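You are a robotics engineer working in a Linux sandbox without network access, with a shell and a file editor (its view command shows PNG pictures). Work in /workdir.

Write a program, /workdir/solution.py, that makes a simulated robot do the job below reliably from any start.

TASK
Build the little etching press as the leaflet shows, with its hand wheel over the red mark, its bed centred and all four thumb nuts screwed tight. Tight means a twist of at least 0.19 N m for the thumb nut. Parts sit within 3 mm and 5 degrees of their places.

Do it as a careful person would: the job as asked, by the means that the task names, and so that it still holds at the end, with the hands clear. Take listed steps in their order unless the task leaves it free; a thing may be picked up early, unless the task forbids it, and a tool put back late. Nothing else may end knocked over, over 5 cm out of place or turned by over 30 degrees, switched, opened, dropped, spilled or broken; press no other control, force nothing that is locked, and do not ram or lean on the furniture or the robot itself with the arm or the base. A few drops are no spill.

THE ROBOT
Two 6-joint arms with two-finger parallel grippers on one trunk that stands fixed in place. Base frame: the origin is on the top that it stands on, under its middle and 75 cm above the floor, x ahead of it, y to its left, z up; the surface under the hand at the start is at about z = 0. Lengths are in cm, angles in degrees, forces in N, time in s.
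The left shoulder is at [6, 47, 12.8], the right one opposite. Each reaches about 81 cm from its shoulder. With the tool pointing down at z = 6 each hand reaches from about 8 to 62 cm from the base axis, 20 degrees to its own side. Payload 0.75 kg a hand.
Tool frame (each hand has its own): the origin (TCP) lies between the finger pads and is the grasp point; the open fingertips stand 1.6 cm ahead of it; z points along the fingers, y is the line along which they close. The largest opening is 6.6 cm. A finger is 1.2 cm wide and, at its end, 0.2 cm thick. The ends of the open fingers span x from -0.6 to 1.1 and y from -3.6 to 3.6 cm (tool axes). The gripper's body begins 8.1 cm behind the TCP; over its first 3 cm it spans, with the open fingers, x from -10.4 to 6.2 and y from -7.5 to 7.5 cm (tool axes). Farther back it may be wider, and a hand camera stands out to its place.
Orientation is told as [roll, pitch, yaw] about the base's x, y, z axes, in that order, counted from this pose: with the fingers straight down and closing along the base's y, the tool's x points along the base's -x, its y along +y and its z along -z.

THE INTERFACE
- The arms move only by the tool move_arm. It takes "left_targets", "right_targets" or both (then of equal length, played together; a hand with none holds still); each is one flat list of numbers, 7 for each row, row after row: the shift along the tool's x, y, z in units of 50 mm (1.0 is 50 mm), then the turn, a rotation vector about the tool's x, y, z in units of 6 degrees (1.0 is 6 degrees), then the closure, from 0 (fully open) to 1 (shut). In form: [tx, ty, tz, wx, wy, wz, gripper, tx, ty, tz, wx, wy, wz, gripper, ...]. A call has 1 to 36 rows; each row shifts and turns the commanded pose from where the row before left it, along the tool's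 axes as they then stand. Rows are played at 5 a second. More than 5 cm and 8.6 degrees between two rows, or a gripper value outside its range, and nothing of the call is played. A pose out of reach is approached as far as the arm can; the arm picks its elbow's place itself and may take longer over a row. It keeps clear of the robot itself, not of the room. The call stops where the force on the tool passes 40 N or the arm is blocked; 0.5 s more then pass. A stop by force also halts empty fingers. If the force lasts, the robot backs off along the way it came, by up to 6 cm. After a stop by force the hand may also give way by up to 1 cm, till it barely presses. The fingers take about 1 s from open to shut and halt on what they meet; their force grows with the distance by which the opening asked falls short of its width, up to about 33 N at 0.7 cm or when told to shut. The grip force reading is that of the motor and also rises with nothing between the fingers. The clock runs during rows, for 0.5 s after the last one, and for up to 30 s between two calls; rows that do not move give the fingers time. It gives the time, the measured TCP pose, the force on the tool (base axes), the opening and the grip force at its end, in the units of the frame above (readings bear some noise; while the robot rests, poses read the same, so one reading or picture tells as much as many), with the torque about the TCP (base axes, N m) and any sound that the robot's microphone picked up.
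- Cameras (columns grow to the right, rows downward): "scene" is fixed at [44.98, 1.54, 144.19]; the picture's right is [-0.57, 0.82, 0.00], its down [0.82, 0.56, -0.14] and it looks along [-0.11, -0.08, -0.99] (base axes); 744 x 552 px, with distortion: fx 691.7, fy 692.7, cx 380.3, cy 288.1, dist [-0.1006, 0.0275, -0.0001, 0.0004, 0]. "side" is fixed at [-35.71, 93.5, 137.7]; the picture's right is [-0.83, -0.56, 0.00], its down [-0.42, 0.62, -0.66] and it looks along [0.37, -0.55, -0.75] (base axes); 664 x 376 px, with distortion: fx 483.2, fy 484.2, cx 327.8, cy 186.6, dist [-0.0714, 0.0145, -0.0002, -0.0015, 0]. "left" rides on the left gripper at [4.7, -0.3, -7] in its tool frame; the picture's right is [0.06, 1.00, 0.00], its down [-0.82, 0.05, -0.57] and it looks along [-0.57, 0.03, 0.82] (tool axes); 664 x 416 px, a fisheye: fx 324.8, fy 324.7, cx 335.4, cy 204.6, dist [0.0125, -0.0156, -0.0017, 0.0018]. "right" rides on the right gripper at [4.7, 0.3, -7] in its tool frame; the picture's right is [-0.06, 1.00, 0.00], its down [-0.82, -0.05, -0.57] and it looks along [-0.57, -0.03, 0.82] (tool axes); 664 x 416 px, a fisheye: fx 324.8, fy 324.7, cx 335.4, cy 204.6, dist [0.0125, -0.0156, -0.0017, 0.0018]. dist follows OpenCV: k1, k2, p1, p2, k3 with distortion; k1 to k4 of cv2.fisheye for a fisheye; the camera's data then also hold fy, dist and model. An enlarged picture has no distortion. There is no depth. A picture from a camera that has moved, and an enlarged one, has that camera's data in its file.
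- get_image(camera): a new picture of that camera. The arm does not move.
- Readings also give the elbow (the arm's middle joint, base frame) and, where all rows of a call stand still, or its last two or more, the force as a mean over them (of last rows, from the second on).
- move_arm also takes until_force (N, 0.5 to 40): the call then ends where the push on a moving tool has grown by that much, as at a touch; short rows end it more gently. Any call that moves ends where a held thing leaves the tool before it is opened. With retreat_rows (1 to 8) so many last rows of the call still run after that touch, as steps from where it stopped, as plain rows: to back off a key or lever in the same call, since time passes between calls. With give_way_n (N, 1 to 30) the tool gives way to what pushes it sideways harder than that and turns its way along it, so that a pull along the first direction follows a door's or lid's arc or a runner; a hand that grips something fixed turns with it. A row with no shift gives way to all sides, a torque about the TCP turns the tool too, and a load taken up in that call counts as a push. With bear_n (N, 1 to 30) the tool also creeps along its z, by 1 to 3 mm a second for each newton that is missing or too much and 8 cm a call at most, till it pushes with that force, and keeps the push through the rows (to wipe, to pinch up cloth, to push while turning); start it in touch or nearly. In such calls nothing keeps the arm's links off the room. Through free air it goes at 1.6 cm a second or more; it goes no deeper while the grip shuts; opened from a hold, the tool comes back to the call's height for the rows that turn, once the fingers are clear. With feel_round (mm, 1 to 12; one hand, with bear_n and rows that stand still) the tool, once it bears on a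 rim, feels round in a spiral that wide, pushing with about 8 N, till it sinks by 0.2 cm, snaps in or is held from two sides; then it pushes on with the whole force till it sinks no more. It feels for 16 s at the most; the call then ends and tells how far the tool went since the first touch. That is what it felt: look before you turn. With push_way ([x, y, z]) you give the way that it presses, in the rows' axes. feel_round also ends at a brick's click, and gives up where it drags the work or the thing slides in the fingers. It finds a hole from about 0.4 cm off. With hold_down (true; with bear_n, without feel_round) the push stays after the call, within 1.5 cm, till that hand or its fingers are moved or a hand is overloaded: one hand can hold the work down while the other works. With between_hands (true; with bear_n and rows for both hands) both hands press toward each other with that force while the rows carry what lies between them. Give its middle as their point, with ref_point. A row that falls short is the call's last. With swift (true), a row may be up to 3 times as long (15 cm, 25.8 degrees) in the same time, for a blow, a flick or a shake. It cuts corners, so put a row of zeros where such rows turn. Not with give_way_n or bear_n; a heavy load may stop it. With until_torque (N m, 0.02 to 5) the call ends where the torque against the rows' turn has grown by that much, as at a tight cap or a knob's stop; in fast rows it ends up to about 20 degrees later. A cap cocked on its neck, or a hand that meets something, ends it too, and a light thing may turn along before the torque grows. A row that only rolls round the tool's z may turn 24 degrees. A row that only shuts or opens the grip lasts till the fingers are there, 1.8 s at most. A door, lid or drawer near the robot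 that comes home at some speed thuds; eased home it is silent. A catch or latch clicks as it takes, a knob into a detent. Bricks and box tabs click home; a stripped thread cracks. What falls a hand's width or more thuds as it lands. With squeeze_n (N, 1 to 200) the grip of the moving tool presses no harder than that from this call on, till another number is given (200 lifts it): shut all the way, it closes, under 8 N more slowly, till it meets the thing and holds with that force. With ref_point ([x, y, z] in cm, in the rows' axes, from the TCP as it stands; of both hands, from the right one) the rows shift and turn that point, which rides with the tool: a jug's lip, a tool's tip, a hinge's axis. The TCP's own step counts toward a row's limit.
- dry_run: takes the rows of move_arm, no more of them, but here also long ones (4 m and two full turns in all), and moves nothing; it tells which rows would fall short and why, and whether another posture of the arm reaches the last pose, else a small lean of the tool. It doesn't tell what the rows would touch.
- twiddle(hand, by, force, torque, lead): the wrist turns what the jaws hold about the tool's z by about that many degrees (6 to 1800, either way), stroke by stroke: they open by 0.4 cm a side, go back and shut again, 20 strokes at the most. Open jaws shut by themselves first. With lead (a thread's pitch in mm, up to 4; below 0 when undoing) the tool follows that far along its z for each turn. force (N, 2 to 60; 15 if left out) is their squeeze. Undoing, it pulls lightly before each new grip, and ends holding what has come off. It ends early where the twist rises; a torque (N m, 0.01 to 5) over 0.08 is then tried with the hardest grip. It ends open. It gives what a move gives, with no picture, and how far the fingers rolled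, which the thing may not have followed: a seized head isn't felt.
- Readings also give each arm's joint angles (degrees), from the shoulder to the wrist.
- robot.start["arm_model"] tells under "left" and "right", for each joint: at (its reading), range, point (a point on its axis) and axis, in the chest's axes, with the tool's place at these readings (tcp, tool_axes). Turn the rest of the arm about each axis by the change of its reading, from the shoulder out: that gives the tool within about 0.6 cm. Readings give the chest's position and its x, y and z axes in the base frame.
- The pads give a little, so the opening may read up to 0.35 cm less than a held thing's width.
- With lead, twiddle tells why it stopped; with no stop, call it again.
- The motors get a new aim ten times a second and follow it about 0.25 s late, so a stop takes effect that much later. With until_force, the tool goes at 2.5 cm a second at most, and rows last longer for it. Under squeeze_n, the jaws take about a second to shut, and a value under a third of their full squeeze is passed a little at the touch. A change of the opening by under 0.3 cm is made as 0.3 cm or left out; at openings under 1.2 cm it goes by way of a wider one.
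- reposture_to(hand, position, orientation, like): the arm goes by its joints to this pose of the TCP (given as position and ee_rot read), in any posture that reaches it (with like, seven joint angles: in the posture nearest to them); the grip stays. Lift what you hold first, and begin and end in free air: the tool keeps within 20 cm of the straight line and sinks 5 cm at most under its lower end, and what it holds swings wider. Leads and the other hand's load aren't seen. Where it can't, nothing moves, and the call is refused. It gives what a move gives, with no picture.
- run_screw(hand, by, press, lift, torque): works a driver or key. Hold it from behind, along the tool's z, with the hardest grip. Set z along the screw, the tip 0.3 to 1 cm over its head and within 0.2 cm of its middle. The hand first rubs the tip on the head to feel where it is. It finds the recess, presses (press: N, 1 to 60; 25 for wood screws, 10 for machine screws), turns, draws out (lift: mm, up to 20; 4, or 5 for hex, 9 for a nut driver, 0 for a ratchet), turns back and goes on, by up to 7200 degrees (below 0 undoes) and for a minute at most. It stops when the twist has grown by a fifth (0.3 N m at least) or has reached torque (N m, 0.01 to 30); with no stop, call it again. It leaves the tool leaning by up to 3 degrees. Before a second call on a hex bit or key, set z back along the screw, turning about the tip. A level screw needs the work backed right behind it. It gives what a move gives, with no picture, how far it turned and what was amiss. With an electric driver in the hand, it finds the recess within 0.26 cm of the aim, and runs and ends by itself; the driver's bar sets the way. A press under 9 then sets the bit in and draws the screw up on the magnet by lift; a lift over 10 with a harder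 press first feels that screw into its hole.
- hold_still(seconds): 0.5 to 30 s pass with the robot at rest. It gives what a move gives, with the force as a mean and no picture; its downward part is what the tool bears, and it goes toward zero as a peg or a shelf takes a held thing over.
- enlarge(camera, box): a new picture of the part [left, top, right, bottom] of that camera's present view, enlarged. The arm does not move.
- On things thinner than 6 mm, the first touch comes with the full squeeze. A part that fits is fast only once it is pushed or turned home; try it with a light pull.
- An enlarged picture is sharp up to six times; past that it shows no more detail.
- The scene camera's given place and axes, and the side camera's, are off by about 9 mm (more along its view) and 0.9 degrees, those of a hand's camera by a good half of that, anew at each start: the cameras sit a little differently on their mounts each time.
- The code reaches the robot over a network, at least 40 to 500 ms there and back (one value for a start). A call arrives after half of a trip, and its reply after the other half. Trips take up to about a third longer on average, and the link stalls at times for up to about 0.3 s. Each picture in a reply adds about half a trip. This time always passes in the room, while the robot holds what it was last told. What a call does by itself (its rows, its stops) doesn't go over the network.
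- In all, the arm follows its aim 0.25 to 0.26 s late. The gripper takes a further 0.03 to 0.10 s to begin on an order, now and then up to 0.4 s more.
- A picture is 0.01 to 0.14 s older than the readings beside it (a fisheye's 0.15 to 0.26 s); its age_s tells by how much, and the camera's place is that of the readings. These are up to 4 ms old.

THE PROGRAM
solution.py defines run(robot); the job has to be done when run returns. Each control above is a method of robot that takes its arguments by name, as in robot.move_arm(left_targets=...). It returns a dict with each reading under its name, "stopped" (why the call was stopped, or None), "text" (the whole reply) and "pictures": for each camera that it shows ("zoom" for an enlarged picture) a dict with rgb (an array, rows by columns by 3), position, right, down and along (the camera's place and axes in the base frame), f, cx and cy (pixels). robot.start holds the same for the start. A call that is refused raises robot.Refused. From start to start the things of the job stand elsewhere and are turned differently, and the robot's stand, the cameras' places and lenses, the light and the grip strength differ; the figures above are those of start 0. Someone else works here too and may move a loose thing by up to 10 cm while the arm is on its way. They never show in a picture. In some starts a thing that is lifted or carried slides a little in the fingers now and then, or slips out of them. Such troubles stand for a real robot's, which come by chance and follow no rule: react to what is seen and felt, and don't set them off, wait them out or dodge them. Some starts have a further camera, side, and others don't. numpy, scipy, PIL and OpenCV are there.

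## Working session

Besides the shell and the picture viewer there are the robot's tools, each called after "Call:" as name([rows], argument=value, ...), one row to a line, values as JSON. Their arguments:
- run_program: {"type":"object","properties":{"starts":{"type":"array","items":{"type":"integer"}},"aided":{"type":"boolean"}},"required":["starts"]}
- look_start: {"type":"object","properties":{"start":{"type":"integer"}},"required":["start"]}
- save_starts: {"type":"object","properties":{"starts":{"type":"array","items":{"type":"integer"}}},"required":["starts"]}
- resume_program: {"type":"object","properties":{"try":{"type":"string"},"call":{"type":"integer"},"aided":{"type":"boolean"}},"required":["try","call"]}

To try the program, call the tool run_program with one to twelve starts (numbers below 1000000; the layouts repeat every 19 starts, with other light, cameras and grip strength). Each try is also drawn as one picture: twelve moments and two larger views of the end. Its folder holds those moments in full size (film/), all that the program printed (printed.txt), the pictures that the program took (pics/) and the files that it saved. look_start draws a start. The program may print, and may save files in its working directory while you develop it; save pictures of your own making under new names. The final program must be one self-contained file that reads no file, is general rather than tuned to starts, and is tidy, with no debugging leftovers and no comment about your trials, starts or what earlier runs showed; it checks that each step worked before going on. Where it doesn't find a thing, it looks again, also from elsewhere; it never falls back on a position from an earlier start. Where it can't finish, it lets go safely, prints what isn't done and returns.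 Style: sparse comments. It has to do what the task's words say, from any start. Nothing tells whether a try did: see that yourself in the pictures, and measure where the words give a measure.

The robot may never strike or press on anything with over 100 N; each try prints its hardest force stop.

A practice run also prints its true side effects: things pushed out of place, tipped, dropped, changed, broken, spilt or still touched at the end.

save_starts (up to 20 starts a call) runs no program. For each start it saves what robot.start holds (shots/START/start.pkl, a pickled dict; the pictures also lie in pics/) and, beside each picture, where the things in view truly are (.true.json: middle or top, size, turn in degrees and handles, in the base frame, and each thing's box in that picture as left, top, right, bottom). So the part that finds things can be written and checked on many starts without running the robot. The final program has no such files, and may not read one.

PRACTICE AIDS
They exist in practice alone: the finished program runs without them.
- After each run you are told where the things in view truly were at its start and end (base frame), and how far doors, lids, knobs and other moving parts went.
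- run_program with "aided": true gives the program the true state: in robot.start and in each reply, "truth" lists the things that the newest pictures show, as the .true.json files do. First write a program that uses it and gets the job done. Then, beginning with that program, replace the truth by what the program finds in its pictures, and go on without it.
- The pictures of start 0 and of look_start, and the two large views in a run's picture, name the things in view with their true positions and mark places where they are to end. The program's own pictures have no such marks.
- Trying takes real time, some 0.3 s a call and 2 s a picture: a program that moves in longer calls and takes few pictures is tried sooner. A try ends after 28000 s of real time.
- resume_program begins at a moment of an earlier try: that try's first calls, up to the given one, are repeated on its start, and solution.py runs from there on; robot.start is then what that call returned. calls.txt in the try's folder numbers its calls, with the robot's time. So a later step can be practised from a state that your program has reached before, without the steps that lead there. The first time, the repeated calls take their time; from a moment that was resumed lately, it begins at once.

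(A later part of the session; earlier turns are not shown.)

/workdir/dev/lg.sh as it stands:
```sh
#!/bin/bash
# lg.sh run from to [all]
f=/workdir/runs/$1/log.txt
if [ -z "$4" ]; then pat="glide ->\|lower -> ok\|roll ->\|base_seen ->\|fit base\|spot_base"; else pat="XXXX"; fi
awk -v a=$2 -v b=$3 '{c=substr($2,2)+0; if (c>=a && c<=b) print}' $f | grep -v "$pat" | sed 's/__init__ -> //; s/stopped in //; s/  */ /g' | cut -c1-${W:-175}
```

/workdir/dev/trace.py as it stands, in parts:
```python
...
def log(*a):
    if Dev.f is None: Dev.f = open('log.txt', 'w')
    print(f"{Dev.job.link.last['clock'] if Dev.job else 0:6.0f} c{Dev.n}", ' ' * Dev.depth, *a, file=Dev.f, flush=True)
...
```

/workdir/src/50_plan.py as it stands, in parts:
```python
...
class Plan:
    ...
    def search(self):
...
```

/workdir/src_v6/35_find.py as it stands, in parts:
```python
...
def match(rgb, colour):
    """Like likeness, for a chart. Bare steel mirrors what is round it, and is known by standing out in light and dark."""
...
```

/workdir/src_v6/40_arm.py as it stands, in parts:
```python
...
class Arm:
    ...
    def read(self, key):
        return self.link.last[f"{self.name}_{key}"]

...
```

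```bash
cd /workdir && cat src/50_plan.py; cat dev/trace.py; cat dev/build.py
```

```text
# ---------------------------------------------------------------- free space

CRUISE = 14.5    # the hand and its load travel above this height


class Space:
    """What the arms have to keep clear of."""

    def __init__(self, arms):
        self.arms, self.things, self.B = arms, [], None
        self.outer, self.far = 59.5, 52.0
        self.table, self.inland = np.ones((2, *Chart.SIZE), bool)    # inland: not at the table's edge or the leaflet's
        self.mat, self.heights = np.zeros((2, *Chart.SIZE))
        stand = Shape().drum(O, 40 * Z, 5.0)
        for arm in arms:
            foot = arm.shoulder * [1, 1, 0]
            stand.drum(foot, foot + 0.6 * Z, 10.5).drum(foot, foot + 17 * Z, 7.8)
        self.stand, self.vacant = [(stand, frame())], []

    def placed(self, skip=()):
        base = [] if self.B is None else [(BASE.shape, self.B)]
        return base + [(thing.shape, thing.T) for thing in self.things if thing not in skip]

    def cradles(self):
        return self.vacant + [(thing.kind.cradle, thing.T) for thing in self.things if thing.cradled]

    def missing(self, kind):
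        return kind.count - sum(thing.kind is kind for thing in self.things)

    def wants(self, thing):
        return self.missing(thing.kind) and all(norm((other.T - thing.T)[:3, 3]) > 1.2 for other in self.things)

    def add(self, thing):
        self.things.append(thing)
        reach = apply(thing.T, thing.shape.hull)
        self.far, self.outer = max(self.far, reach[:, 0].max() + 2), max(self.outer, np.abs(reach[:, 1]).max() + 4.5)

    def take(self, thing):
        self.things.remove(thing)
        self.vacant += [(thing.kind.cradle, thing.T)] * thing.cradled
        thing.cradled = False

    def on_base(self, thing):
        return (np.abs((inv(self.B) @ thing.T)[:2, 3]) < [10, 7.5]).all()

    def press(self):
        """The base with the parts that are in their seats."""
        shape = Shape().include(BASE.shape)
        for thing in self.things:
            if thing.seated:
                shape.include(thing.shape, inv(self.B) @ thing.T)
        return shape

    def rebase(self, T):
        """Sets the base flat at T, with what is on it."""
        B = frame((*T[:2, 3], PLATE), rot(Z * heading(T[:3, 0])))
        for thing in filter(self.on_base, self.things):
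            thing.T = B @ inv(self.B) @ thing.T
        self.B, self.heights = B, np.where(Chart.apart([(BASE.shape, B)]) == 0, PLATE, MAT * self.mat)

    def height(self, shape, poses):
        hull = shape.hull @ poses[..., :3, :3].swapaxes(-1, -2) + poses[..., None, :3, 3]
        return (hull[..., 2] - self.heights[Chart.cell(hull)]).min(-1)

    def room(self, arm, Q):
        """How much room the joint limits, the elbow, the forearm and the arm's foot leave; below 0 where there is none."""
        Q = np.atleast_2d(Q)
        lo = np.maximum(arm.limits[0] + 3, [-180, -180, 17, -110, 18, -180])
        hi = np.minimum(arm.limits[1] - 3, [180, 180, 155, 110, 180, 180])
        waist, upper, fore = np.radians([Q[:, 0], Q[:, 1], Q[:, 1] + Q[:, 2]])
        out, up = arm.lengths[0] * np.cos(upper), arm.shoulder[2] - arm.lengths[0] * np.sin(upper)
        room = np.where(out < 0, self.outer - 7.5 - arm.side * (arm.shoulder[1] + out * np.sin(waist)), 9)
        posts = [] if self.B is None else [(apply(self.B, (x, y, POST_TOP)), 0.4) for x in (-3, 3) for y in (-5, 5)]
        for top, r in [(99 * Z, 5.0)] + posts:
            x, y, _ = top - arm.shoulder
            along, aside = x * np.cos(waist) + y * np.sin(waist) - out, y * np.cos(waist) - x * np.sin(waist)
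            run = np.clip(along / np.maximum(np.cos(fore), 0.05), 0, arm.lengths[1])
            room = np.minimum(room, np.maximum(np.hypot(along - run * np.cos(fore), aside) - r, up - run * np.sin(fore) - top[2]) - 4)
        T = forward(np.nan_to_num(Q), arm.lengths)
        sideways, outward = np.einsum("nij,ni->jn", T[:, :2, 1:3], unit(T[:, :2, 3]))
        low = T[:, 2, 3] + arm.shoulder[2]
        needed = 11.3 + 5 * np.abs(sideways) + np.interp(outward, (-0.55, -0.3, 0.2), (0, 0.6, 8)) * np.interp(low, (4, 8), (1, 0.3))
        room = np.minimum(room, np.maximum(2 * (norm(T[:, :2, 3]) - needed), low - 11))
        return np.nan_to_num(np.minimum(np.minimum(Q - lo, hi - Q).min(1) / 3, room), nan=-9)

    def clearance(self, shape, poses, skip=(), cap=1.5):
        """How far a shape at each of the poses stays from the things and from the edges of the work place."""
        poses = np.reshape(poses, (-1, 4, 4))
        points = np.concatenate([apply(T, other.skin) for other, T in self.stand + self.cradles() + self.placed(skip)])
        hull = shape.hull @ poses[:, :3, :3].transpose(0, 2, 1) + poses[:, None, :3, 3]
        points = points[((points > hull.min((0, 1)) - cap) & (points < hull.max((0, 1)) + cap)).all(1)]
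        slope = (self.far + 0.7 * hull[..., 2] - hull[..., 0]) * 0.8
        clear = np.minimum(slope, self.outer - np.abs(hull[..., 1])).min(1).clip(max=cap)
        for i, T in enumerate(poses):
            near = points[((points > hull[i].min(0) - cap) & (points < hull[i].max(0) + cap)).all(1)]
            if len(near) and clear[i] > 0:
                clear[i] = min(clear[i], shape.distance(apply(inv(T), near), cap).min())
        return clear

    def spots(self, count=5):
        """Free places on the table that both arms reach."""
        P = np.array([(x, y, 0.0) for x in np.arange(8, 40, 2) for y in np.arange(-24, 25, 3)])
        points = np.concatenate([apply(T, shape.skin) for shape, T in self.stand + self.cradles() + self.placed()])
        points = points[points[:, 2] < 5][:, :2]
        ring = Chart.cell(P[:, None] + circle(O, Z, 3.5, 12)[0])
        worth = np.array([min(norm(points - p[:2]).min(), 9) for p in P])
        worth -= 0.3 * np.max([norm(P - arm.shoulder) for arm in self.arms], 0)
        worth -= 99 * ((np.ptp(self.heights[ring], axis=1) > 0) | ~self.table[ring].all(1))
        found = []
        for _ in range(count):
            found.append(P[worth.argmax()] + Z * self.heights[Chart.cell(P[worth.argmax()])])
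            worth -= 20 * (norm(P - found[-1]) < 4.5)
        return found

    def route(self, arm, shape, goal):
        """A path of joint angles to goal that goes up and over everything, or None."""
        a, b, _ = arm.lengths

        def polar(q):
            upper, fore = np.radians([q[1], q[1] + q[2]])
            return np.r_[q[0], a * np.cos(upper) + b * np.cos(fore), -a * np.sin(upper) - b * np.sin(fore), q[3], q[1] + q[2] + q[4], q[5]]

        def joints(P):
            elbow = np.arccos(np.clip((P[:, 1] ** 2 + P[:, 2] ** 2 - a * a - b * b) / (2 * a * b), -1, 1))
            shoulder = np.degrees(-np.arctan2(P[:, 2], P[:, 1]) - np.arctan2(b * np.sin(elbow), a + b * np.cos(elbow)))
            return np.c_[P[:, 0], shoulder, np.degrees(elbow), P[:, 3], P[:, 4] - shoulder - np.degrees(elbow), P[:, 5]]

        def lowest(P):
            T = arm.body.poses(joints(P))
            return (T[:, 2, :3] @ shape.hull.T).min(1) + T[:, 2, 3]

        def raised(p, height, near=29):
            h = p[2] + max(height - lowest(p[None])[0], 0)
            p = np.r_[p[0], np.clip(p[1], near, np.sqrt((a + b - 1.2) ** 2 - h * h)), h, p[3:]]
            p[4] -= max(0, joints(p[None])[0, 4] - arm.limits[1, 4] + 6)
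            return p

        def stray(p, by):
            return p + max(by, 0) * RNG.normal(size=6) * [12, 5, 0, 15, 15, 40]

        def spare(Q):
            poses = arm.body.poses(Q)
            return np.minimum(self.clearance(shape, poses), self.height(shape, poses))

        def path(*points):
            steps = [3 + int(norm(d * [0.6, 0.8, 0.8, 0.3, 0.3, 0.15])) for d in np.diff(points, axis=0)]
            return joints(np.concatenate([np.linspace(p, n, count)[1:] for p, n, count in zip(points, points[1:], steps)]))

        def free(Q, *ends):
            ends = joints(np.array(ends))
            return self.room(arm, Q).min() > self.room(arm, ends).min(initial=0) - 0.5 and spare(Q).min() >= spare(ends).min(initial=1) - 0.15

        def exits(p):
            for i in range(70):
                end = raised(stray(p, (i - 3) / 30), CRUISE + 3 * (i // 2 % 2), max(29 - i // 4, 22))
                way = [p, np.r_[p[:2], p[2] + i % 2 * (end[2] - p[2]) / 2, p[3:]], end]
                if free(path(*way), p):
                    yield way

        first, last = polar(arm.q), polar(goal)
        near = norm(arm.body.poses(goal)[0, :3, 3] - arm.pose[:3, 3]) < 8
        if (near or lowest(np.linspace(first, last, 9)).min() > CRUISE) and free(path(first, last), first, last):
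            return path(first, last)
        for i, out, back in zip(range(24), itertools.cycle(exits(first)), itertools.cycle(exits(last))):
            middle = [raised(stray((out[-1] + back[-1]) / 2, i / 20), CRUISE + RNG.uniform(0, 6))] * (i > 3)
            if free(path(out[-1], *middle, back[-1]), out[-1], back[-1]):
                return path(*out, *middle, *back[::-1])
        return None


# ---------------------------------------------------------------- grasps

class Move:
    """One visit of a hand to a stop: the part's pose there, the tool's, and the opening to come or leave with."""

    def __init__(self, stop, arm, pose, tool, width, opening, up):
        self.stop, self.arm, self.pose, self.tool = stop, arm, pose, tool
        self.width, self.opening, self.up = width, opening, up
        self.hover = self.above(stop.lift)

    def above(self, height):
        return shifted(self.pose @ self.tool, self.up * height)


class Stop:
    """A place where a part is taken or left, with a cost for each of its poses there and each hold (arm and grasp)."""

    def __init__(self, plan, T, lift, thing=None, seat=None):
        self.plan, self.space, self.lift, self.thing, self.seat = plan, plan.space, lift, thing, seat
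        if thing and thing.kind.small and abs(T[2, 2]) > 0.98:    # near an arm's foot only a grasp square to the arm fits
            out = min((T[:3, 3] - arm.body.foot[:3, 3] for arm in self.space.arms), key=norm)
            T = T @ frame(R=rot(Z * heading(out @ T[:3, :3])))
        self.poses, self.moves = T @ plan.kind.turns, {}
        tools = self.poses[:, None] @ plan.grasps
        self.ups = np.broadcast_to(Z, (*tools.shape[:2], 3))
        if thing and not thing.cradled and not self.space.on_base(thing):
            self.ups = tools[..., :3, 2] / np.minimum(tools[..., 2, 2:3], -0.1)
        elif thing:
            self.ups = unit(Z - tools[..., :3, 1] * tools[..., 2, 1:2])
        hovers = tools.copy()
        hovers[..., :3, 3] += lift * self.ups
        lean = np.degrees(np.arccos(np.clip(-tools[..., 2, 2], -1, 1)))
        screwed = seat is not None and seat.kind is NUT
        ok = (lean < (8 if screwed else 58)) & (np.abs(tools[..., 2, 1]) < 0.25)
        cost = np.full((len(self.poses), 2, len(plan.grasps)), np.inf)
        for i, arm in enumerate(self.space.arms if ok.any() else ()):
            low, high = arm.body.joints(tools[ok]), arm.body.joints(hovers[ok])
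            room = np.minimum(self.space.room(arm, low), self.space.room(arm, high))
            price = (lean[ok] / (18 if seat else 25)) ** 2 + (np.clip(48 - high[:, 2], 0, 99) / 18) ** 2 + np.interp(room, (0, 0.7, 3), (2, 0.7, 0))
            price += (high[:, 5] + 180) / 60 if screwed else 0
            price += 0.4 * ~alike(hovers[ok], arm.pose) * bool(seat or thing)
            price += sum(1.8 * alike(tools[ok], T) + 2.0 * alike(tools[ok], T, 6) for other, T in plan.failures if other is arm)
            cost[:, i][ok] = np.where(room > 0, price, np.inf)
        self.cost = cost.reshape(len(self.poses), -1)

    def move(self, hold):
        """The cheapest way to use a hold here, or None if a look at its way in has just made it dearer."""
        key = self.cost[:, hold].argmin(), hold
        if key not in self.moves:
            self.moves[key], more = self.weigh(*key)
            self.cost[key] += more
            if more > 0.05:
                return None
        return self.moves[key]

    def weigh(self, k, hold):
        space, plan = self.space, self.plan
        i, g = divmod(hold, len(plan.grasps))
        pose, width = self.poses[k], plan.widths[g]
        T, up = pose @ plan.grasps[g], self.ups[k, g]
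        heights = np.r_[0.1, 0.35, 0.6, 0.9, 1.3, np.arange(2, self.lift + 0.5)]
        path = np.array([shifted(T, up * h) for h in heights])
        best = None, np.inf
        for margin in (0.8, 0.45) if self.thing else (0.45,):
            opening = round(min(width + 2 * margin, OPEN), 1)
            clear = space.clearance(hand_shape(opening), path, plan.things if self.seat else [self.thing])
            if self.seat:
                clear = np.minimum.accumulate(clear[::-1])[::-1][:5 if self.seat.threaded else 2]
                prices = np.where(clear > 0.03, 1.2 * heights[:len(clear)] + 6 * np.clip(0.6 - clear, 0, 1) ** 2, np.inf)
                rise, price = heights[prices.argmin()], prices.min()
            else:
                lowest = space.height(plan.kind.shape, pose)
                rise = max(0, 0.12 + np.clip(lowest, -0.3, 0) - space.height(hand_shape(opening), T))
                price = 5 * rise + 4 * np.clip(0.9 - clear.min(), 0, 1) ** 2 + 0.5 * (margin < 0.5 and self.thing is not None)
                if rise > 0.5 or clear.min() < 0.03:
                    price = np.inf
                if not self.thing and (abs(lowest) > 0.05 or space.clearance(plan.kind.shape, pose)[0] < 1.4):
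                    price = np.inf
            if price < best[1]:
                move = Move(self, space.arms[i], pose, plan.grasps[g], width, opening, up)
                move.rise = rise
                best = move, price
        return best


def alike(poses, T, degrees=22):
    trace = np.sum(poses[..., :3, :3] * T[:3, :3], (-1, -2))
    return (norm(poses[..., :3, 3] - T[:3, 3]) < 2.5) & (trace > 1 + 2 * np.cos(np.radians(degrees)))


class Plan:
    """The cheapest chain of grasps that takes a part to its seat, by way of the table to turn it or to change hands."""

    RELAY = 4.0

    def __init__(self, space, seat, things, load, failures, further=()):
        self.space, self.kind, self.things, self.failures = space, seat.kind, things, failures
        self.grasps, self.widths = map(np.array, zip(*self.kind.grasps, *further, *([(load.grasp, load.width)] if load else [])))
        self.held = (space.arms.index(load.arm) + 1) * len(self.grasps) - 1 if load else None
        self.stops = [Stop(self, space.B @ seat.T, seat.lift, seat=seat)]
        self.sources = [] if load else [Stop(self, thing.T, self.lift(thing), thing) for thing in things]
        self.moves, self.cost = self.search()
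        if self.cost > self.RELAY + 1:
            self.stops += self.relays(self.kind.rests)
            self.moves, self.cost = self.search()

    def lift(self, thing):
        return max(5.5, self.space.on_base(thing) * (PLATE + POST_TOP + 1.4 - apply(thing.T, thing.shape.hull)[:, 2].min()))

    def relays(self, rests):
        return [Stop(self, self.kind.lying(rest, *spot, yaw), 5.0) for spot in self.space.spots()
                for rest in rests for yaw in self.kind.yaws(rest, 30)]

    def aside(self):
        """The cheapest way to lay the load on the table: flat if that can be done, else as it hangs."""
        for rests in (self.kind.rests, [DOWN @ self.grasps[-1, :3, :3].T]):
            stops = self.relays(rests)
            while np.isfinite(costs := [stop.cost[:, self.held].min() for stop in stops]).any():
                if move := stops[np.argmin(costs)].move(self.held):
                    return move
        raise Stopped("no free place")

    def search(self):
        least = np.array([stop.cost.min(0) for stop in self.stops])
        while True:
            value = np.r_[0, np.full(len(least) - 1, np.inf)]
            for _ in range(5):
                onward = (least + value[:, None]).min(0)
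                value[1:] = self.RELAY + (least[1:] + onward).min(1, initial=np.inf)
            if self.sources:
                totals = np.array([source.cost.min(0) + onward for source in self.sources])
                source, hold = np.unravel_index(totals.argmin(), totals.shape)
                total, moves = totals.min(), [(self.sources[source], hold)]
            else:
                hold, total, moves = self.held, onward[self.held], []
            if total > 60:
                return [], np.inf
            visited = []
            while 0 not in visited and len(visited) < 5:
                visited.append((least[:, hold] + value).argmin())
                moves.append((self.stops[visited[-1]], hold))
                if visited[-1]:
                    hold = (least[visited[-1]] + onward).argmin()
                    moves.append((self.stops[visited[-1]], hold))
            moves = [stop.move(hold) for stop, hold in moves]
            if all(moves):
                return moves, total
            least[visited] = [self.stops[i].cost.min(0) for i in visited]
import pickle, time, traceback
np.set_printoptions(precision=2, suppress=True, linewidth=220)
class Dev: job = None; depth = 0; fits = []; n = 0; f = None; pics = 0; truth = {}
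def log(*a):
    if Dev.f is None: Dev.f = open('log.txt', 'w')
    print(f"{Dev.job.link.last['clock'] if Dev.job else 0:6.0f} c{Dev.n}", ' ' * Dev.depth, *a, file=Dev.f, flush=True)
def pose_s(T): return f"{T[:3, 3]} yaw{heading(T[:3, 0]):.0f} tilt{angle(T[:3, 2], Z):.1f}"
_fit = Fit.__init__
def fit_init(self, *a, **k): _fit(self, *a, **k); Dev.fits.append(self)
Fit.__init__ = fit_init
import resource
LIMIT = 2900
_call = Link.call
def call(self, control, **k):
    if self.last['clock'] > LIMIT: raise SystemError('too long')
    r = _call(self, control, **k); Dev.n += 1
    if r.get('stopped') or any('out of reach' in key for key in r): log('STOP', control, (r.get('stopped') or '')[:150], [(key, str(r[key])[:150]) for key in r if 'reach' in key])
    for t in r.get('truth') or []: Dev.truth.setdefault(t['name'], []).append((Dev.n, t))
    for key in r:
        if 'sound' in key or 'heard' in key: log('SOUND', r[key])
    return r
Link.call = call
def draw(v, fits):
    im = np.ascontiguousarray(v.rgb[..., ::-1]).copy()
    for f in fits:
        t = Trace(v, f.shape, f.T, f.T[:3, 3], f.others, f.x[-1] * f.SWELL)
        if len(t.uv) > 3:
            for u, o, s in zip(t.uv, *t.measure(3)): cv2.circle(im, tuple((u * 16).round().astype(int)), 20, (0, 255, 0) if s > .4 and abs(o) < 1 else (255, 0, 255), -1, cv2.LINE_AA, 4)
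    return im
def pack(v): return dict(png=cv2.imencode('.png', v.rgb)[1], T=v.T, f=v.f, c=v.c, dist=v.dist, fisheye=v.fisheye, blind=[(s.hull[:, 1].__abs__().min() * 2, T) for s, T in v.blind])
def kind_of(shape): return ([k.name for k in KINDS + (BASE,) if k.shape is shape] + [k.name + '+' for k in KINDS if k.cradled and k.cradled.shape is shape] + ['notch' if shape is NOTCH else 'press'])[0]
def report(tag, fits):
    best = {}
    for f in fits:
        if f.shape not in best or f.score > best[f.shape].score: best[f.shape] = f
    for s, f in best.items(): log(f'  fit {kind_of(s)} {f.score:.2f} n{f.count} d{gap(f.T, f.start)} s{f.x[-1] * 4:.0f} all', *[f'{g.score:.2f}' for g in fits if g.shape is s][:14])
    views = max((f.views for f in fits), key=len, default=[])
    if views:
        name = f'v{Dev.n:04d}_{tag}'
        cv2.imwrite(name + '.jpg', np.vstack([draw(v, best.values()) for v in views[:2]]))
        pickle.dump(dict(views=[pack(v) for v in views], fits=[dict(kind=kind_of(f.shape), T=f.T, start=f.start, score=f.score, others=[(kind_of(s), T) for s, T in f.others if any(k.shape is s for k in KINDS + (BASE,))]) for f in best.values()]), open(name + '.pkl', 'wb'))
def wrap(cls, name, before=None, after=None, fits=False):
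    inner = getattr(cls, name)
    def outer(self, *a, **k):
        if before: log(name, before(self, *a, **k))
        n = len(Dev.fits); Dev.depth += 1
        try: r = inner(self, *a, **k)
        except Exception as e: log(name, 'RAISED', repr(e)); raise
        finally: Dev.depth -= 1
        if fits: report(name, Dev.fits[n:]); del Dev.fits[n:]
        if after: log(name, '->', after(self, r, *a, **k))
        return r
    setattr(cls, name, outer)
NAMES = {'bearing block': BLOCK, 'lower press roller': LOWER, 'thin bed roller': THIN, 'spacer sleeve': SLEEVE, 'press bed': BED, 'top press roller': TOP, 'bridge bar': BAR, 'thumb nut': NUT}
def true(job, thing, T=None):
    T = thing.T if T is None else T; base = [(round(c[0] - 32.85) + 27.85, c[1] - 18.5) for k, v in Dev.truth.items() if k.startswith('lower') for c in [v[0][1]['centre']]]
    ts = [t for k, v in Dev.truth.items() if NAMES.get(k) is thing.kind for n, t in v if n > Dev.n - 3]
    if not ts or not base: return ''
    c = apply(T, (thing.shape.hull.min(0) + thing.shape.hull.max(0)) / 2); off = np.r_[job.space.B[:2, 3] - base[0], 0]
    t = min(ts, key=lambda t: norm(t['centre'] + off - c)); d = t['centre'] + off - c
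    return f" TRUE {d.round(1)} t{t.get('tilt')}" if norm(d) < 4 else ''
def mv(m): return f"{m.arm.name} ({m.pose[0, 3]:.1f},{m.pose[1, 3]:.1f},{m.pose[2, 3]:.1f}) l{angle(m.hover[:3, 2], -Z):.0f} e{m.arm.body.joints(m.hover)[0, 2]:.0f} r{m.rise:.2f} o{m.opening}"
_job = Job.__init__
def job_init(self, robot):
    Dev.start = dict(robot.start, pictures={k: dict(v, rgb=np.zeros_like(v['rgb'])[:, :, :1].astype(np.uint8).copy()) for k, v in robot.start['pictures'].items() if k in ('left', 'right')})
    _job(self, robot); Dev.job = self
Job.__init__ = job_init
def save(job):
    sp = job.space; Dev.fits.clear()
    d = dict(last={k: v for k, v in job.link.last.items() if k != 'pictures'}, start=Dev.start, n=Dev.n,
        arms=[dict(x=a.body.x, sightings=a.body.sightings, **{k: getattr(a, k) for k in ('closure', 'order', 'aim', 'way', 'bias')}) for a in job.arms],
        out=[a in job.out for a in job.arms], space={k: getattr(sp, k) for k in ('B', 'outer', 'far')}, table=np.packbits(sp.table), heights=np.round(sp.heights * 10).astype(np.uint8),
        things=[(t.kind.name, t.T, t.seated, t.cradled) for t in sp.things], cradles=[([k.name for k in KINDS if k.cradle is s][0], T) for s, T in sp.vacant], tight=[s.tight for s in job.seats],
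        seats=[sp.things.index(s.thing) if s.thing else None for s in job.seats],
        load=job.load and (job.arms.index(job.load.arm), job.load.thing.kind.name, job.load.grasp, job.load.width))
    pickle.dump(d, open(f'ck{Dev.n:04d}.pkl', 'wb'))
def restore(robot, file):
    d = pickle.load(open(file, 'rb')); K = {k.name: k for k in KINDS}
    class Old: start = d['start']
    job = Job(Old); sp = job.space; Dev.start = d['start']; Dev.n = d['n']
    job.link.robot = robot; job.link.last.update(d['last']); job.link.last.update({k: v for k, v in robot.start.items() if k != 'pictures'})
    for a, e in zip(job.arms, d['arms']): a.body.set(e.pop('x')); a.body.sightings = e.pop('sightings'); a.__dict__.update(e)
    job.out = {a for a, o in zip(job.arms, d['out']) if o}; sp.__dict__.update(d['space'])
    sp.table = np.unpackbits(d['table']).reshape(Chart.SIZE) > 0; sp.heights = d['heights'] / 10; sp.mat = sp.heights > 0
    sp.inland = (cv2.erode(np.uint8(sp.table | (Chart.apart(sp.stand) < 2.5)), disc(3)) > 0) & sp.table & (Chart.grid[..., 0] > -1)
    for name, T, seated, *c in d['things']: sp.things.append(Thing(K[name], T, *c)); sp.things[-1].seated = seated
    sp.vacant = [(K[n].cradle, T) for n, T in d['cradles']]
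    for s, t in zip(job.seats, d.get('tight', [])): s.tight = t
    for s, i in zip(job.seats, d['seats']): s.thing = None if i is None else sp.things[i]
    if d['load']: i, name, g, w = d['load']; job.load = Load(job.arms[i], Thing(K[name], frame()), g, w)
    return job
wrap(Job, 'fill', lambda s, seat: (save(s), f'======== {seat.kind.name} {seat.T[:3, 3]} cpu{time.process_time():.0f} MB{resource.getrusage(0).ru_maxrss >> 10}')[1])
wrap(Job, 'calibrate', None, lambda s, r, arm: f'{arm.name} {len(r)} views x {arm.body.x} B {pose_s(s.space.B)}')
wrap(Job, 'spot_base', None, lambda s, r, v: (Dev.fits.clear(), r and f'{r.score:.2f} n{r.count}')[1])
wrap(Job, 'measure', None, lambda s, r, arm, t, p: f'{t.kind.name} {r[1] - (t.kind is NUT) * NUT_SEAT * Z} yaw {heading(t.T[:3, 0]) % 30:.0f}', True)
wrap(Job, 'tighten', lambda s, seat: (save(s), '-------- tighten')[1])
wrap(Job, 'centre_bed', lambda s, w: (save(s), '-------- bed')[1])
wrap(Job, 'ease_roller', lambda s: 'EASE')
wrap(Job, 'set_aside', lambda s: 'ASIDE')
wrap(Job, 'finish', lambda s: '')
_build = Job.build
def build(self):
    try: _build(self)
    except Exception: log(traceback.format_exc()); raise
Job.build = build
wrap(Arm, 'roll', None, lambda s, r, by, *a, **k: f'{by:.0f} {r} j6 {s.q[5]:.1f} w {s.read("grip_width")} F {s.read("wrist_force")} {s.read("ft_torque")}')
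wrap(Arm, 'anchor', None, lambda s, r, *a: f'{a} F {s.read("wrist_force")} {s.read("ft_torque")}')
wrap(Job, 'survey', None, lambda s, r, *a, **k: len(r))
def strays(job, kind):
    base = [(round(c[0] - 32.85) + 27.85, c[1] - 18.5) for k, v in Dev.truth.items() if k.startswith('lower') for c in [v[0][1]['centre']]]
    if not base: return ''
    off = np.r_[Dev.B0[:2, 3] - base[0], 0]; out = []
    for n, t in sorted([e for k, v in Dev.truth.items() if NAMES.get(k) is kind for e in v if e[0] > Dev.n0], key=lambda e: -e[0]):
        c = t['centre'] + off
        if all(norm(c - p) > .5 for p, _ in out) and all(norm(c - o.T[:3, 3]) > 1.7 for o in job.space.things if o.kind is kind): out.append((c, t.get('tilt')))
    return ' '.join(f'STRAY {c.round(1)} t{t}' for c, t in out)
_note = Job.note
def note(self, chart, kind, *a):
    if not hasattr(Dev, 'B0'): Dev.B0 = self.space.B
    if a: save(self); log('note', kind.name, strays(self, kind))
    return _note(self, chart, kind, *a)
Job.note = note
wrap(Job, 'search', lambda s, kind, near=None: setattr(Dev, 'n0', Dev.n) or f'SEARCH {kind.name} {near}', lambda s, r, *a: f'FOUND {r}')
wrap(Job, 'back_off', lambda s, arm: f'BACK {arm.name}')
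wrap(Job, 'go'); wrap(Job, 'sides', lambda s, t: 'SIDES'); wrap(Job, 'release', lambda s, m: '')
wrap(Job, 'recognise', None, lambda s, r, arm, t, d=False: f'{r} ' + 'DOUBTFUL ' * d + pose_s(t.T) + true(s, t), True)
wrap(Job, 'inspect', None, lambda s, r: f'{r is not None} held {inv(s.load.grasp)[:3, 3]} w{s.load.arm.read("grip_width")}', True)
wrap(Space, 'rebase', lambda s, T: f'REBASE {pose_s(T)}')
wrap(Job, 'base_seen', None, lambda s, r, arm, v: gap(r @ s.space.B @ frame(10 * Z), s.space.B @ frame(10 * Z)), True)
wrap(Job, 'check_seat', lambda s: setattr(Dev, 'thing', s.fitted) or '', lambda s, r: f'{"SEATED" if Dev.thing.seated else "NOT SEATED"} {(inv(s.space.B) @ Dev.thing.T)[:3, 3] - s.seat.T[:3, 3]}' + true(s, Dev.thing), True)
wrap(Job, 'pick', lambda s, m: mv(m), lambda s, r, m: f'{"ok" if s.load else "MISSED"} w{m.arm.read("grip_width")}')
wrap(Job, 'put_down', lambda s, m: mv(m))
wrap(Job, 'insert', lambda s, m: mv(m), lambda s, r, m: 'in' if s.fitted else 'BLOCKED')
wrap(Arm, 'lower', None, lambda s, r, *a: 'ok' if r else 'CAUGHT')
wrap(Arm, 'glide', None, lambda s, r, T, *a, **k: f'z{T[2, 3]:.2f} miss {gap(T, s.pose)} F{np.array(s.read("wrist_force"))}')
wrap(Plan, '__init__', None, lambda s, r, *a: f'plan {s.cost:.1f} ' + ' | '.join(mv(m) for m in s.moves))
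_find = Chart.find
def find(self, kind, count, area, heights, known, hint=None, fallen=False):
    n = len(Dev.fits); r = _find(self, kind, count, area, heights, known, hint, fallen)
    if hint is None:
        rest = max([f.score for f in Dev.fits[n:] if all(norm(f.T[:2, 3] - g.T[:2, 3]) > 2 for g in r)] + [0])
        log('find', kind.name, 'FALLEN' * fallen, f'next {rest:.2f}', *[f'| {f.worth:.2f} {pose_s(f.T)}' for f in r]); del Dev.fits[n:]
        im = self.rgb[..., ::-1].astype(np.uint8).copy(); im[~area] //= 3
        for m, c in ((heights > 0, (255, 0, 0)), (self.apart(list(known) + [(kind.shape, f.T) for f in r]) == 0, (0, 0, 255))): cv2.drawContours(im, cv2.findContours(m.astype(np.uint8), cv2.RETR_LIST, cv2.CHAIN_APPROX_NONE)[0], -1, c, 1)
        cv2.imwrite(f'chart{Dev.n:04d}.jpg', im[::-1, ::-1])
    return r
Chart.find = find
_run = run
RESUME = None
def resumed(robot):
    job = restore(robot, RESUME)
    try:
        for seat in job.seats:
            job.seat = seat
            if not seat.thing: job.fill(seat); fresh = True
            else: fresh = False
            if seat.kind is NUT and not seat.tight: job.tighten(seat)
            if seat.kind is BED and fresh: job.centre_bed(.12)
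        job.centre_bed(.2)
    except (Unfinished, Stopped) as e: log('UNFINISHED', e); print('UNFINISHED', e)
    job.finish()
def run(robot):
    try: (resumed if RESUME else _run)(robot)
    except Exception: log(traceback.format_exc()); print('CRASH', traceback.format_exc()[-600:])
    log('END', time.process_time())
import glob, sys
files = sorted(glob.glob('/workdir/src/*.py'))
extra = sys.argv[1:]
if extra and extra[0].startswith('--upto='):
    n = extra.pop(0)[7:]; files = [f for f in files if f.split('/')[-1][:2] <= n]
open('/workdir/solution.py', 'w').write('\n'.join(open(f).read().rstrip('\n') + '\n' for f in files + extra))
compile(open('/workdir/solution.py').read(), 'solution.py', 'exec')
```

```bash
cd /workdir && ls runs | tail -50 | tr '\n' ' '; cat > dev/fz.py <<'E'
import glob,re,sys,collections,numpy as np
rows=[]
for f in sorted(glob.glob('/workdir/runs/02[0-9]_start*/**/log.txt',recursive=True)):
    ctx='?'; L=open(f).read().split('\n')
    for i,l in enumerate(L):
        m=re.match(r'\s*(\d+) c(\d+)\s+(\w+)',l)
        if not m: continue
        w=m.group(3)
        if w in('pick','insert','put_down','tighten','centre_bed','release') and '->' not in l: ctx=w
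        if w=='glide' and '->' in l:
            F=[float(x) for x in re.search(r'F\[(.*?)\]',l).group(1).split()]
            miss=[float(x) for x in re.search(r'miss \[(.*?)\]',l).group(1).split()]
            rows.append((f.split('/')[3],int(m.group(2)),ctx,F,miss,L[i+1][-30:]))
by=collections.defaultdict(list)
for r in rows: by[r[2]].append(r[3][2])
for k,v in by.items(): print(k,len(v),np.percentile(v,[50,90,99,99.9,100]).round(1))
for r in rows:
    if r[3][2]>14: print(r[0],r[1],r[2],r[3],np.round(r[4][:3],2),r[5].strip())
E
python3 dev/fz.py
```

```text
018_start1 018_start13 018_start17 018_start2 018_start3 018_start4 018_start5 018_start6 018_start9 019_start6 020_start10 020_start11 020_start12 020_start21 020_start22 020_start32 020_start36 020_start44 020_start7 020_start8 021_start11 021_start39 021_start41 021_start42 021_start43 021_start52 021_start53 021_start54 021_start55 021_start56 022_start57 022_start59 022_start60 022_start61 022_start63 022_start66 022_start69 022_start70 022_start72 022_start73 023_start39 023_start54 023_start63 023_start76 023_start78 023_start81 023_start85 023_start88 023_start89 023_start91 pick 3496 [ 0.8  1.8  3.5 20.9 31.3]
insert 5378 [ 0.   1.9 14.3 16.2 19.7]
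release 774 [-1.8 -1.1 -0.7 -0.4 -0.4]
centre_bed 74 [0.  1.7 2.  2.1 2.1]
put_down 477 [ 0.7  6.2  8.9 10.8 11. ]
tighten 1785 [0.  1.3 2.  2.5 2.7]
020_start12 327 insert [-1.5, -2.7, 14.7] [-0.05 -0.08 -0.94] 502 c327    lower -> CAUGHT
020_start21 475 insert [-0.6, -2.1, 14.2] [-0.08 -0.08 -1.01] 708 c475    lower -> CAUGHT
020_start44 338 insert [0.0, -1.3, 14.9] [ 0.07 -0.04 -0.97] 586 c338    lower -> CAUGHT
020_start7 368 insert [-3.8, -3.5, 14.8] [-0.01 -0.05 -1.  ] 640 c368    lower -> CAUGHT
021_start11 424 insert [-0.3, -2.8, 16.4] [-0.1  -0.04 -1.  ] 802 c424    lower -> CAUGHT
021_start39 453 insert [-1.4, -2.7, 17.2] [-0.09 -0.13 -1.2 ] 792 c453    lower -> CAUGHT
021_start39 455 insert [-2.4, -2.9, 15.8] [-0.02 -0.05 -1.19] 794 c455    lower -> CAUGHT
021_start39 457 insert [-2.8, -3.7, 14.7] [-0.1 -0.1 -1.2] 797 c457    lower -> CAUGHT
021_start39 461 insert [-2.1, -2.8, 15.6] [-0.2   0.01 -1.19] 801 c461    lower -> CAUGHT
021_start39 465 insert [-2.6, -3.5, 16.6] [-0.   -0.22 -1.2 ] 805 c465    lower -> CAUGHT
021_start39 481 insert [-1.7, -3.0, 15.3] [-0.02 -0.04 -0.8 ] 827 c481    lower -> CAUGHT
021_start39 509 insert [-1.0, -3.3, 14.2] [-0.17 -0.06 -0.82] 854 c509    lower -> CAUGHT
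021_start39 523 insert [-1.5, -2.4, 14.5] [-0.02 -0.14 -0.8 ] 868 c523    lower -> CAUGHT
021_start39 580 insert [-1.2, -2.7, 15.8] [ 0.07 -0.19 -0.76] 929 c580    lower -> CAUGHT
021_start39 610 insert [-2.0, -2.8, 15.5] [ 0.06 -0.09 -0.81] 965 c610    lower -> CAUGHT
021_start39 612 insert [-0.9, -2.1, 14.9] [-0.18 -0.12 -0.82] 967 c612    lower -> CAUGHT
021_start39 616 insert [-2.4, -1.8, 14.5] [ 0.07 -0.05 -0.82] 971 c616    lower -> CAUGHT
021_start39 633 insert [-0.8, -1.8, 14.4] [-0.08 -0.05 -0.82] 989 c633    lower -> CAUGHT
021_start39 761 insert [-0.6, -1.6, 15.2] [-0.02 -0.08 -0.79] 1132 c761    lower -> CAUGHT
021_start39 763 insert [-2.1, -0.4, 14.8] [ 0.08 -0.09 -0.78] 1134 c763    lower -> CAUGHT
021_start39 785 insert [-2.5, -2.3, 14.5] [-0.12 -0.03 -0.79] 1164 c785    lower -> CAUGHT
021_start39 787 insert [-1.1, -1.6, 14.2] [-0.04 -0.04 -0.79] 1166 c787    lower -> CAUGHT
021_start39 844 insert [-0.5, -2.6, 14.4] [ 0.05  0.06 -0.8 ] 1232 c844    lower -> CAUGHT
021_start39 867 insert [-1.0, -2.9, 14.6] [ 0.07  0.05 -0.77] 1257 c867    lower -> CAUGHT
021_start39 922 insert [-0.5, -1.3, 14.2] [-0.09 -0.2  -0.82] 1320 c922    lower -> CAUGHT
021_start39 927 insert [0.0, -2.0, 14.4] [ 0.08 -0.17 -0.81] 1325 c927    lower -> CAUGHT
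021_start39 931 insert [-1.7, -1.6, 14.7] [ 0.08 -0.08 -0.79] 1329 c931    lower -> CAUGHT
021_start39 963 insert [-0.9, -2.1, 14.1] [ 0.14  0.09 -0.78] 1368 c963    lower -> CAUGHT
021_start39 1022 insert [-1.2, -2.0, 14.5] [-0.   -0.11 -0.78] 1434 c1022    lower -> CAUGHT
021_start39 1058 insert [-1.1, -2.3, 15.1] [ 0.06  0.1  -0.78] 1471 c1058    lower -> CAUGHT
021_start39 1068 insert [-2.3, -2.2, 14.5] [ 0.15 -0.15 -0.8 ] 1480 c1068    lower -> CAUGHT
021_start39 1082 insert [-1.5, -3.0, 14.5] [-0.1  -0.13 -0.77] 1502 c1082    lower -> CAUGHT
021_start39 1085 insert [-2.6, -1.9, 15.6] [ 0.    0.05 -0.92] 1505 c1085    lower -> CAUGHT
021_start39 1090 insert [-2.1, -2.5, 14.2] [-0.09 -0.06 -0.93] 1510 c1090    lower -> CAUGHT
021_start39 1125 insert [-1.3, -1.7, 14.8] [ 0.15 -0.03 -0.76] 1546 c1125    lower -> CAUGHT
021_start39 1128 insert [-1.3, -1.3, 14.2] [-0.04 -0.01 -0.76] 1549 c1128    lower -> CAUGHT
021_start39 1168 insert [-3.6, -4.0, 16.0] [ 0.07 -0.08 -0.74] 1599 c1168    lower -> CAUGHT
021_start39 1171 insert [-2.7, -3.3, 14.2] [ 0.01 -0.01 -0.76] 1602 c1171    lower -> CAUGHT
021_start41 317 insert [-1.2, -2.9, 14.1] [ 0.07 -0.05 -0.97] 521 c317    lower -> CAUGHT
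021_start41 320 insert [-3.8, -4.1, 15.3] [-0.05 -0.06 -0.98] 524 c320    lower -> CAUGHT
021_start41 626 insert [-0.6, -0.8, 14.6] [-0.28 -0.09 -0.97] 1009 c626    lower -> CAUGHT
021_start42 324 insert [-3.1, -3.9, 16.6] [ 0.03 -0.07 -0.97] 652 c324    lower -> CAUGHT
021_start43 843 insert [0.2, 0.0, 14.4] [ 0.16 -0.04 -1.03] 1298 c843    lower -> CAUGHT
021_start52 422 insert [-1.7, -5.7, 14.1] [-0.08 -0.04 -0.98] 693 c422    lower -> CAUGHT
021_start54 442 insert [-2.5, -7.3, 15.0] [-0.13 -0.09 -1.03] 682 c442    lower -> CAUGHT
021_start55 200 insert [-1.9, -2.3, 14.7] [ 0.02 -0.08 -0.98] 342 c200    lower -> CAUGHT
021_start55 204 insert [-3.4, -1.8, 14.9] [-0.03 -0.07 -0.78] 346 c204    lower -> CAUGHT
021_start55 206 insert [-3.3, -4.8, 19.7] [-0.17 -0.03 -0.95] 348 c206    lower -> CAUGHT
021_start55 505 insert [-7.5, -9.5, 14.9] [-0.08 -0.07 -1.  ] 793 c505    lower -> CAUGHT
021_start55 677 insert [-4.6, -3.9, 14.9] [-0.08 -0.08 -0.89] 1071 c677    lower -> CAUGHT
022_start59 317 insert [-1.3, -2.1, 14.6] [-0.11  0.05 -0.96] 510 c317    lower -> CAUGHT
022_start60 186 insert [0.8, -1.5, 14.3] [-0.11 -0.04 -0.98] 402 c186    lower -> CAUGHT
022_start63 154 insert [-2.5, -3.2, 14.1] [-0.04 -0.08 -0.99] 341 c154    lower -> CAUGHT
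022_start63 159 insert [-1.5, -2.1, 14.6] [ 0.03  0.01 -0.99] 348 c159    lower -> CAUGHT
022_start63 363 insert [-1.3, -3.0, 14.7] [ 0.07 -0.06 -0.96] 736 c363    lower -> CAUGHT
022_start66 851 insert [-0.9, -1.8, 14.3] [ 0.04 -0.07 -1.02] 1508 c851    lower -> CAUGHT
022_start69 143 insert [-0.6, -2.7, 14.5] [-0.06 -0.02 -0.99] 264 c143    lower -> CAUGHT
022_start69 533 pick [-2.4, -3.9, 20.5] [-0.18 -0.31 -1.  ] 866 c533    lower -> CAUGHT
022_start69 543 pick [-3.1, -5.0, 21.2] [-0.17 -0.2  -1.02] 888 c543    lower -> CAUGHT
022_start69 581 pick [-6.7, -5.8, 21.6] [ 0.01 -0.38 -1.02] 953 c581    lower -> CAUGHT
022_start69 599 pick [-0.3, -3.0, 18.1] [-0.32 -0.01 -1.04] 991 c599    lower -> CAUGHT
022_start69 609 pick [-5.0, -3.5, 18.1] [-0.1  -0.48 -1.04] 1009 c609    lower -> CAUGHT
022_start70 129 insert [1.4, -0.4, 15.3] [-0.06 -0.03 -0.97] 286 c129    lower -> CAUGHT
022_start70 134 insert [2.5, -1.9, 14.2] [-0.06  0.08 -0.97] 292 c134    lower -> CAUGHT
022_start73 130 insert [0.1, -3.1, 15.5] [-0.1   0.02 -0.97] 280 c130    lower -> CAUGHT
023_start39 428 insert [-2.1, -3.5, 14.3] [-0.03 -0.07 -0.94] 721 c428    lower -> CAUGHT
023_start39 525 insert [-4.0, -3.6, 16.3] [-0.03 -0.12 -1.07] 873 c525    lower -> CAUGHT
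023_start54 152 insert [-0.8, -0.7, 14.5] [-0.07 -0.06 -0.96] 293 c152    lower -> CAUGHT
023_start63 491 insert [-1.1, -2.1, 14.5] [ 0.08 -0.06 -0.89] 1025 c491    lower -> CAUGHT
023_start63 664 insert [-0.2, -2.2, 15.2] [ 0.14  0.1  -1.09] 1356 c664    lower -> CAUGHT
023_start76 930 insert [-3.2, -3.0, 16.1] [ 0.15 -0.06 -1.07] 1498 c930    lower -> CAUGHT
023_start78 302 insert [-1.5, -1.3, 14.6] [-0.01 -0.1  -0.97] 616 c302    lower -> CAUGHT
023_start81 130 insert [-2.2, -3.4, 16.1] [ 0.02 -0.08 -0.99] 277 c130    lower -> CAUGHT
023_start85 132 insert [0.4, -1.2, 15.8] [ 0.04 -0.04 -1.  ] 292 c132    lower -> CAUGHT
023_start85 346 pick [-0.9, -1.0, 14.6] [0.06 0.01 0.08] 684 c346    lower -> ok
023_start85 530 insert [-1.3, 1.7, 14.2] [-0.09 -0.06 -0.99] 1015 c530    lower -> CAUGHT
023_start85 964 pick [-5.2, -1.4, 21.3] [-0.13 -0.05 -0.42] 1772 c964    lower -> ok
023_start85 965 pick [-6.4, -0.3, 31.3] [-0.16 -0.07 -0.41] ommanded pose is now the me []
```

```bash
cd /workdir && W=190 bash dev/lg.sh 023_start85 955 990 all | head -70; echo; W=190 bash dev/lg.sh 023_start85 338 352 all | head -30
```

```text
 1754 c955 fill ======== thumb nut [ 3. -5. 10.05] cpu272 MB309
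 1754 c955 plan 1.3 right (33.9,-43.9,0.9) l0 e117 r0.00 o4.0 | right (36.6,-6.6,12.1) l0 e48 r0.10 o3.3
 1765 c961 fit thumb nut 0.70 n174 d[ 0.03 0.12 0.02 0.14 0.22 -13.09] s0 all 0.70 0.69 0.14 0.14 0.16 0.13 0.23 0.15 0.16 0.23 0.44 0.18 0.70 0.69
 1765 c961 recognise -> True [ 33.87 -43.88 0.86] yaw17 tilt0.0
 1765 c961 plan 0.9 right (33.9,-43.9,0.9) l0 e117 r0.00 o4.0 | right (36.6,-6.6,12.1) l0 e48 r0.10 o3.3
 1765 c961 pick right (33.9,-43.9,0.9) l0 e117 r0.00 o4.0
 1770 c963 glide -> z3.81 miss [-0.12 0.12 -0.26 0.15 0.38 0.14] F[0.7 0.2 0.8]
 1770 c963 lower -> ok
 1772 c964 glide -> z1.96 miss [-0.13 -0.05 -0.42 0.01 0.1 0.13] F[-5.2 -1.4 21.3]
 1772 c964 lower -> ok
 1773 c965 glide -> z1.96 miss [-0.16 -0.07 -0.41 -0.03 0.24 -0.37] F[-6.4 -0.3 31.3]
 1774 c966 STOP move_arm row 1 (right hand): the force on the tool passed its limit at 42 N (the readings are from after the stop); the commanded pose is now the me []
 1774 c966 glide RAISED Stopped('row 1 (right hand): the force on the tool passed its limit at 42 N (the readings are from after the stop); the commanded pose is now the measured one')
 1774 c966 pick RAISED Stopped('row 1 (right hand): the force on the tool passed its limit at 42 N (the readings are from after the stop); the commanded pose is now the measured one')
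 1774 c966 back_off BACK right
 1776 c967 anchor -> () F [-1.5, 0.2, -1.0] [-0.01, -0.04, -0.05]
 1779 c968 plan 1.3 right (33.9,-43.9,0.9) l0 e117 r0.00 o4.0 | right (36.6,-6.6,12.1) l0 e48 r0.10 o3.3
 1784 c973 fit thumb nut 0.74 n175 d[ 0.02 -0.04 -0.01 0.05 0.09 0.14] s0 all 0.74 0.73 0.21 0.10 0.16 0.17 0.22 0.21 0.15 0.20 0.45 0.20 0.74 0.73
 1784 c973 recognise -> True [ 33.89 -43.92 0.85] yaw17 tilt0.0
 1784 c973 plan 0.9 right (33.9,-43.9,0.9) l0 e117 r0.00 o4.0 | right (36.6,-6.6,12.1) l0 e48 r0.10 o3.3
 1784 c973 pick right (33.9,-43.9,0.9) l0 e117 r0.00 o4.0
 1790 c975 glide -> z3.80 miss [-0.06 0.04 0.02 -0.03 0.15 -0.25] F[0.2 0.8 1.2]
 1790 c975 lower -> ok
 1791 c976 glide -> z1.95 miss [-0.13 0.02 -0.03 0.2 0.28 0.83] F[ 0.4 -0.3 1.4]
 1791 c976 lower -> ok
 1795 c978 glide -> z7.45 miss [-0.06 -0.14 0.04 0.1 -0.03 0.2 ] F[-0.1 0. -2.8]
 1795 c978 pick -> ok w2.21
 1795 c978 plan 0.8 right (36.6,-6.6,12.1) l0 e49 r0.10 o3.3
 1802 c982 fit thumb nut 0.65 n142 d[-0. -0.02 -0.01 -0.36 0.34 -4.31] s0 all 0.65
 1802 c982 inspect -> True held [0.33 0.01 1.02] w2.21
 1802 c982 fit base 0.92 n35 d[ 0.01 -0.01 -0.02 -0.04 -0.04 -0.01] s0 all 0.92
 1802 c982 base_seen -> [ 0.01 -0.01 -0.02 -0.04 -0.04 -0.01]
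 1802 c982 plan 0.6 right (36.6,-6.6,12.1) l1 e49 r0.10 o3.3
 1802 c982 insert right (36.6,-6.6,12.1) l1 e49 r0.10 o3.3
 1804 c983 glide -> z14.57 miss [-0.24 -0.16 -0.5 -0.39 0.37 -0.06] F[3.6 4.8 0.8]
 1804 c983 lower -> CAUGHT
 1805 c984 glide -> z14.57 miss [ 0.05 0.01 0.05 -0.39 0.38 -0.37] F[3.5 4.6 0. ]
 1807 c985 glide -> z13.14 miss [ 0. -0.01 -0.01 0.13 0.01 0.32] F[-0.1 1.5 1.3]
 1807 c985 lower -> ok
 1807 c985 release 
 1810 c987 glide -> z15.64 miss [-0.06 -0.02 -0.12 0.08 0.06 0.23] F[ 0.4 0. -1.6]
 1810 c987 insert -> in
 1810 c987 check_seat 
 1810 c987 sides SIDES

 662 c338 fit base 0.64 n262 d[-0.01 -0.03 -0.02 -0.08 0.03 0.12] s-1 all 0.64
 662 c338 base_seen -> [-0.01 -0.02 -0.02 -0.08 0.03 0.12]
 662 c338 fit sleeve 0.71 n54 d[ 0.01 -0.03 0. 0.07 0.02 -0. ] s0 all 0.71
 662 c338 check_seat -> SEATED [0. 0. 0.] TRUE [-0.1 -0. 0. ] t0
 662 c338 fill ======== sleeve [ 3. -5. 3.7] cpu190 MB293
 662 c338 plan 2.0 right (19.2,-33.7,0.7) l9 e128 r0.04 o3.2 | right (36.6,-6.6,5.7) l9 e56 r0.35 o2.4
 676 c343 fit sleeve 0.69 n116 d[ 0. -0. -0.01 0.02 -0.01 -0. ] s0 all 0.67 0.69 0.25 0.26 0.24 0.24 0.22 0.66 0.69 0.09 0.08 0.26 0.23 0.09
 676 c343 recognise -> True [ 19.25 -33.59 0.69] yaw-0 tilt0.0 TRUE [ 0.1 -0.1 0. ] t0
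 676 c343 plan 1.6 right (19.3,-33.6,0.7) l9 e127 r0.05 o3.2 | right (36.6,-6.6,5.7) l9 e56 r0.35 o2.4
 676 c343 pick right (19.3,-33.6,0.7) l9 e127 r0.05 o3.2
 683 c345 glide -> z3.47 miss [-0.02 -0.05 0.08 0.33 -0.13 -0.03] F[ 2. -0.2 1.5]
 683 c345 lower -> ok
 684 c346 glide -> z1.72 miss [ 0.06 0.01 0.08 0.03 0.16 -0.23] F[-0.9 -1. 14.6]
 684 c346 lower -> ok
 688 c348 glide -> z7.17 miss [-0.05 0.13 0.15 -0.19 -0.08 -0.09] F[-0.8 0.1 -1.1]
 688 c348 pick -> ok w1.46
 688 c348 plan 1.3 right (36.6,-6.6,5.7) l9 e56 r0.35 o2.4
 696 c352 fit sleeve 0.68 n107 d[ 0.02 -0.01 0. -0.68 -0.07 0. ] s-0 all 0.68
 696 c352 inspect -> True held [0.33 0.01 1.02] w1.46
 696 c352 fit base 0.71 n239 d[-0.02 -0.05 0. -0.08 0.02 0.05] s1 all 0.71
 696 c352 base_seen -> [-0.02 -0.04 0. -0.08 0.02 0.05]
 696 c352 plan 0.9 right (36.6,-6.6,5.7) l9 e59 r0.35 o2.4
 696 c352 insert right (36.6,-6.6,5.7) l9 e59 r0.35 o2.4
```

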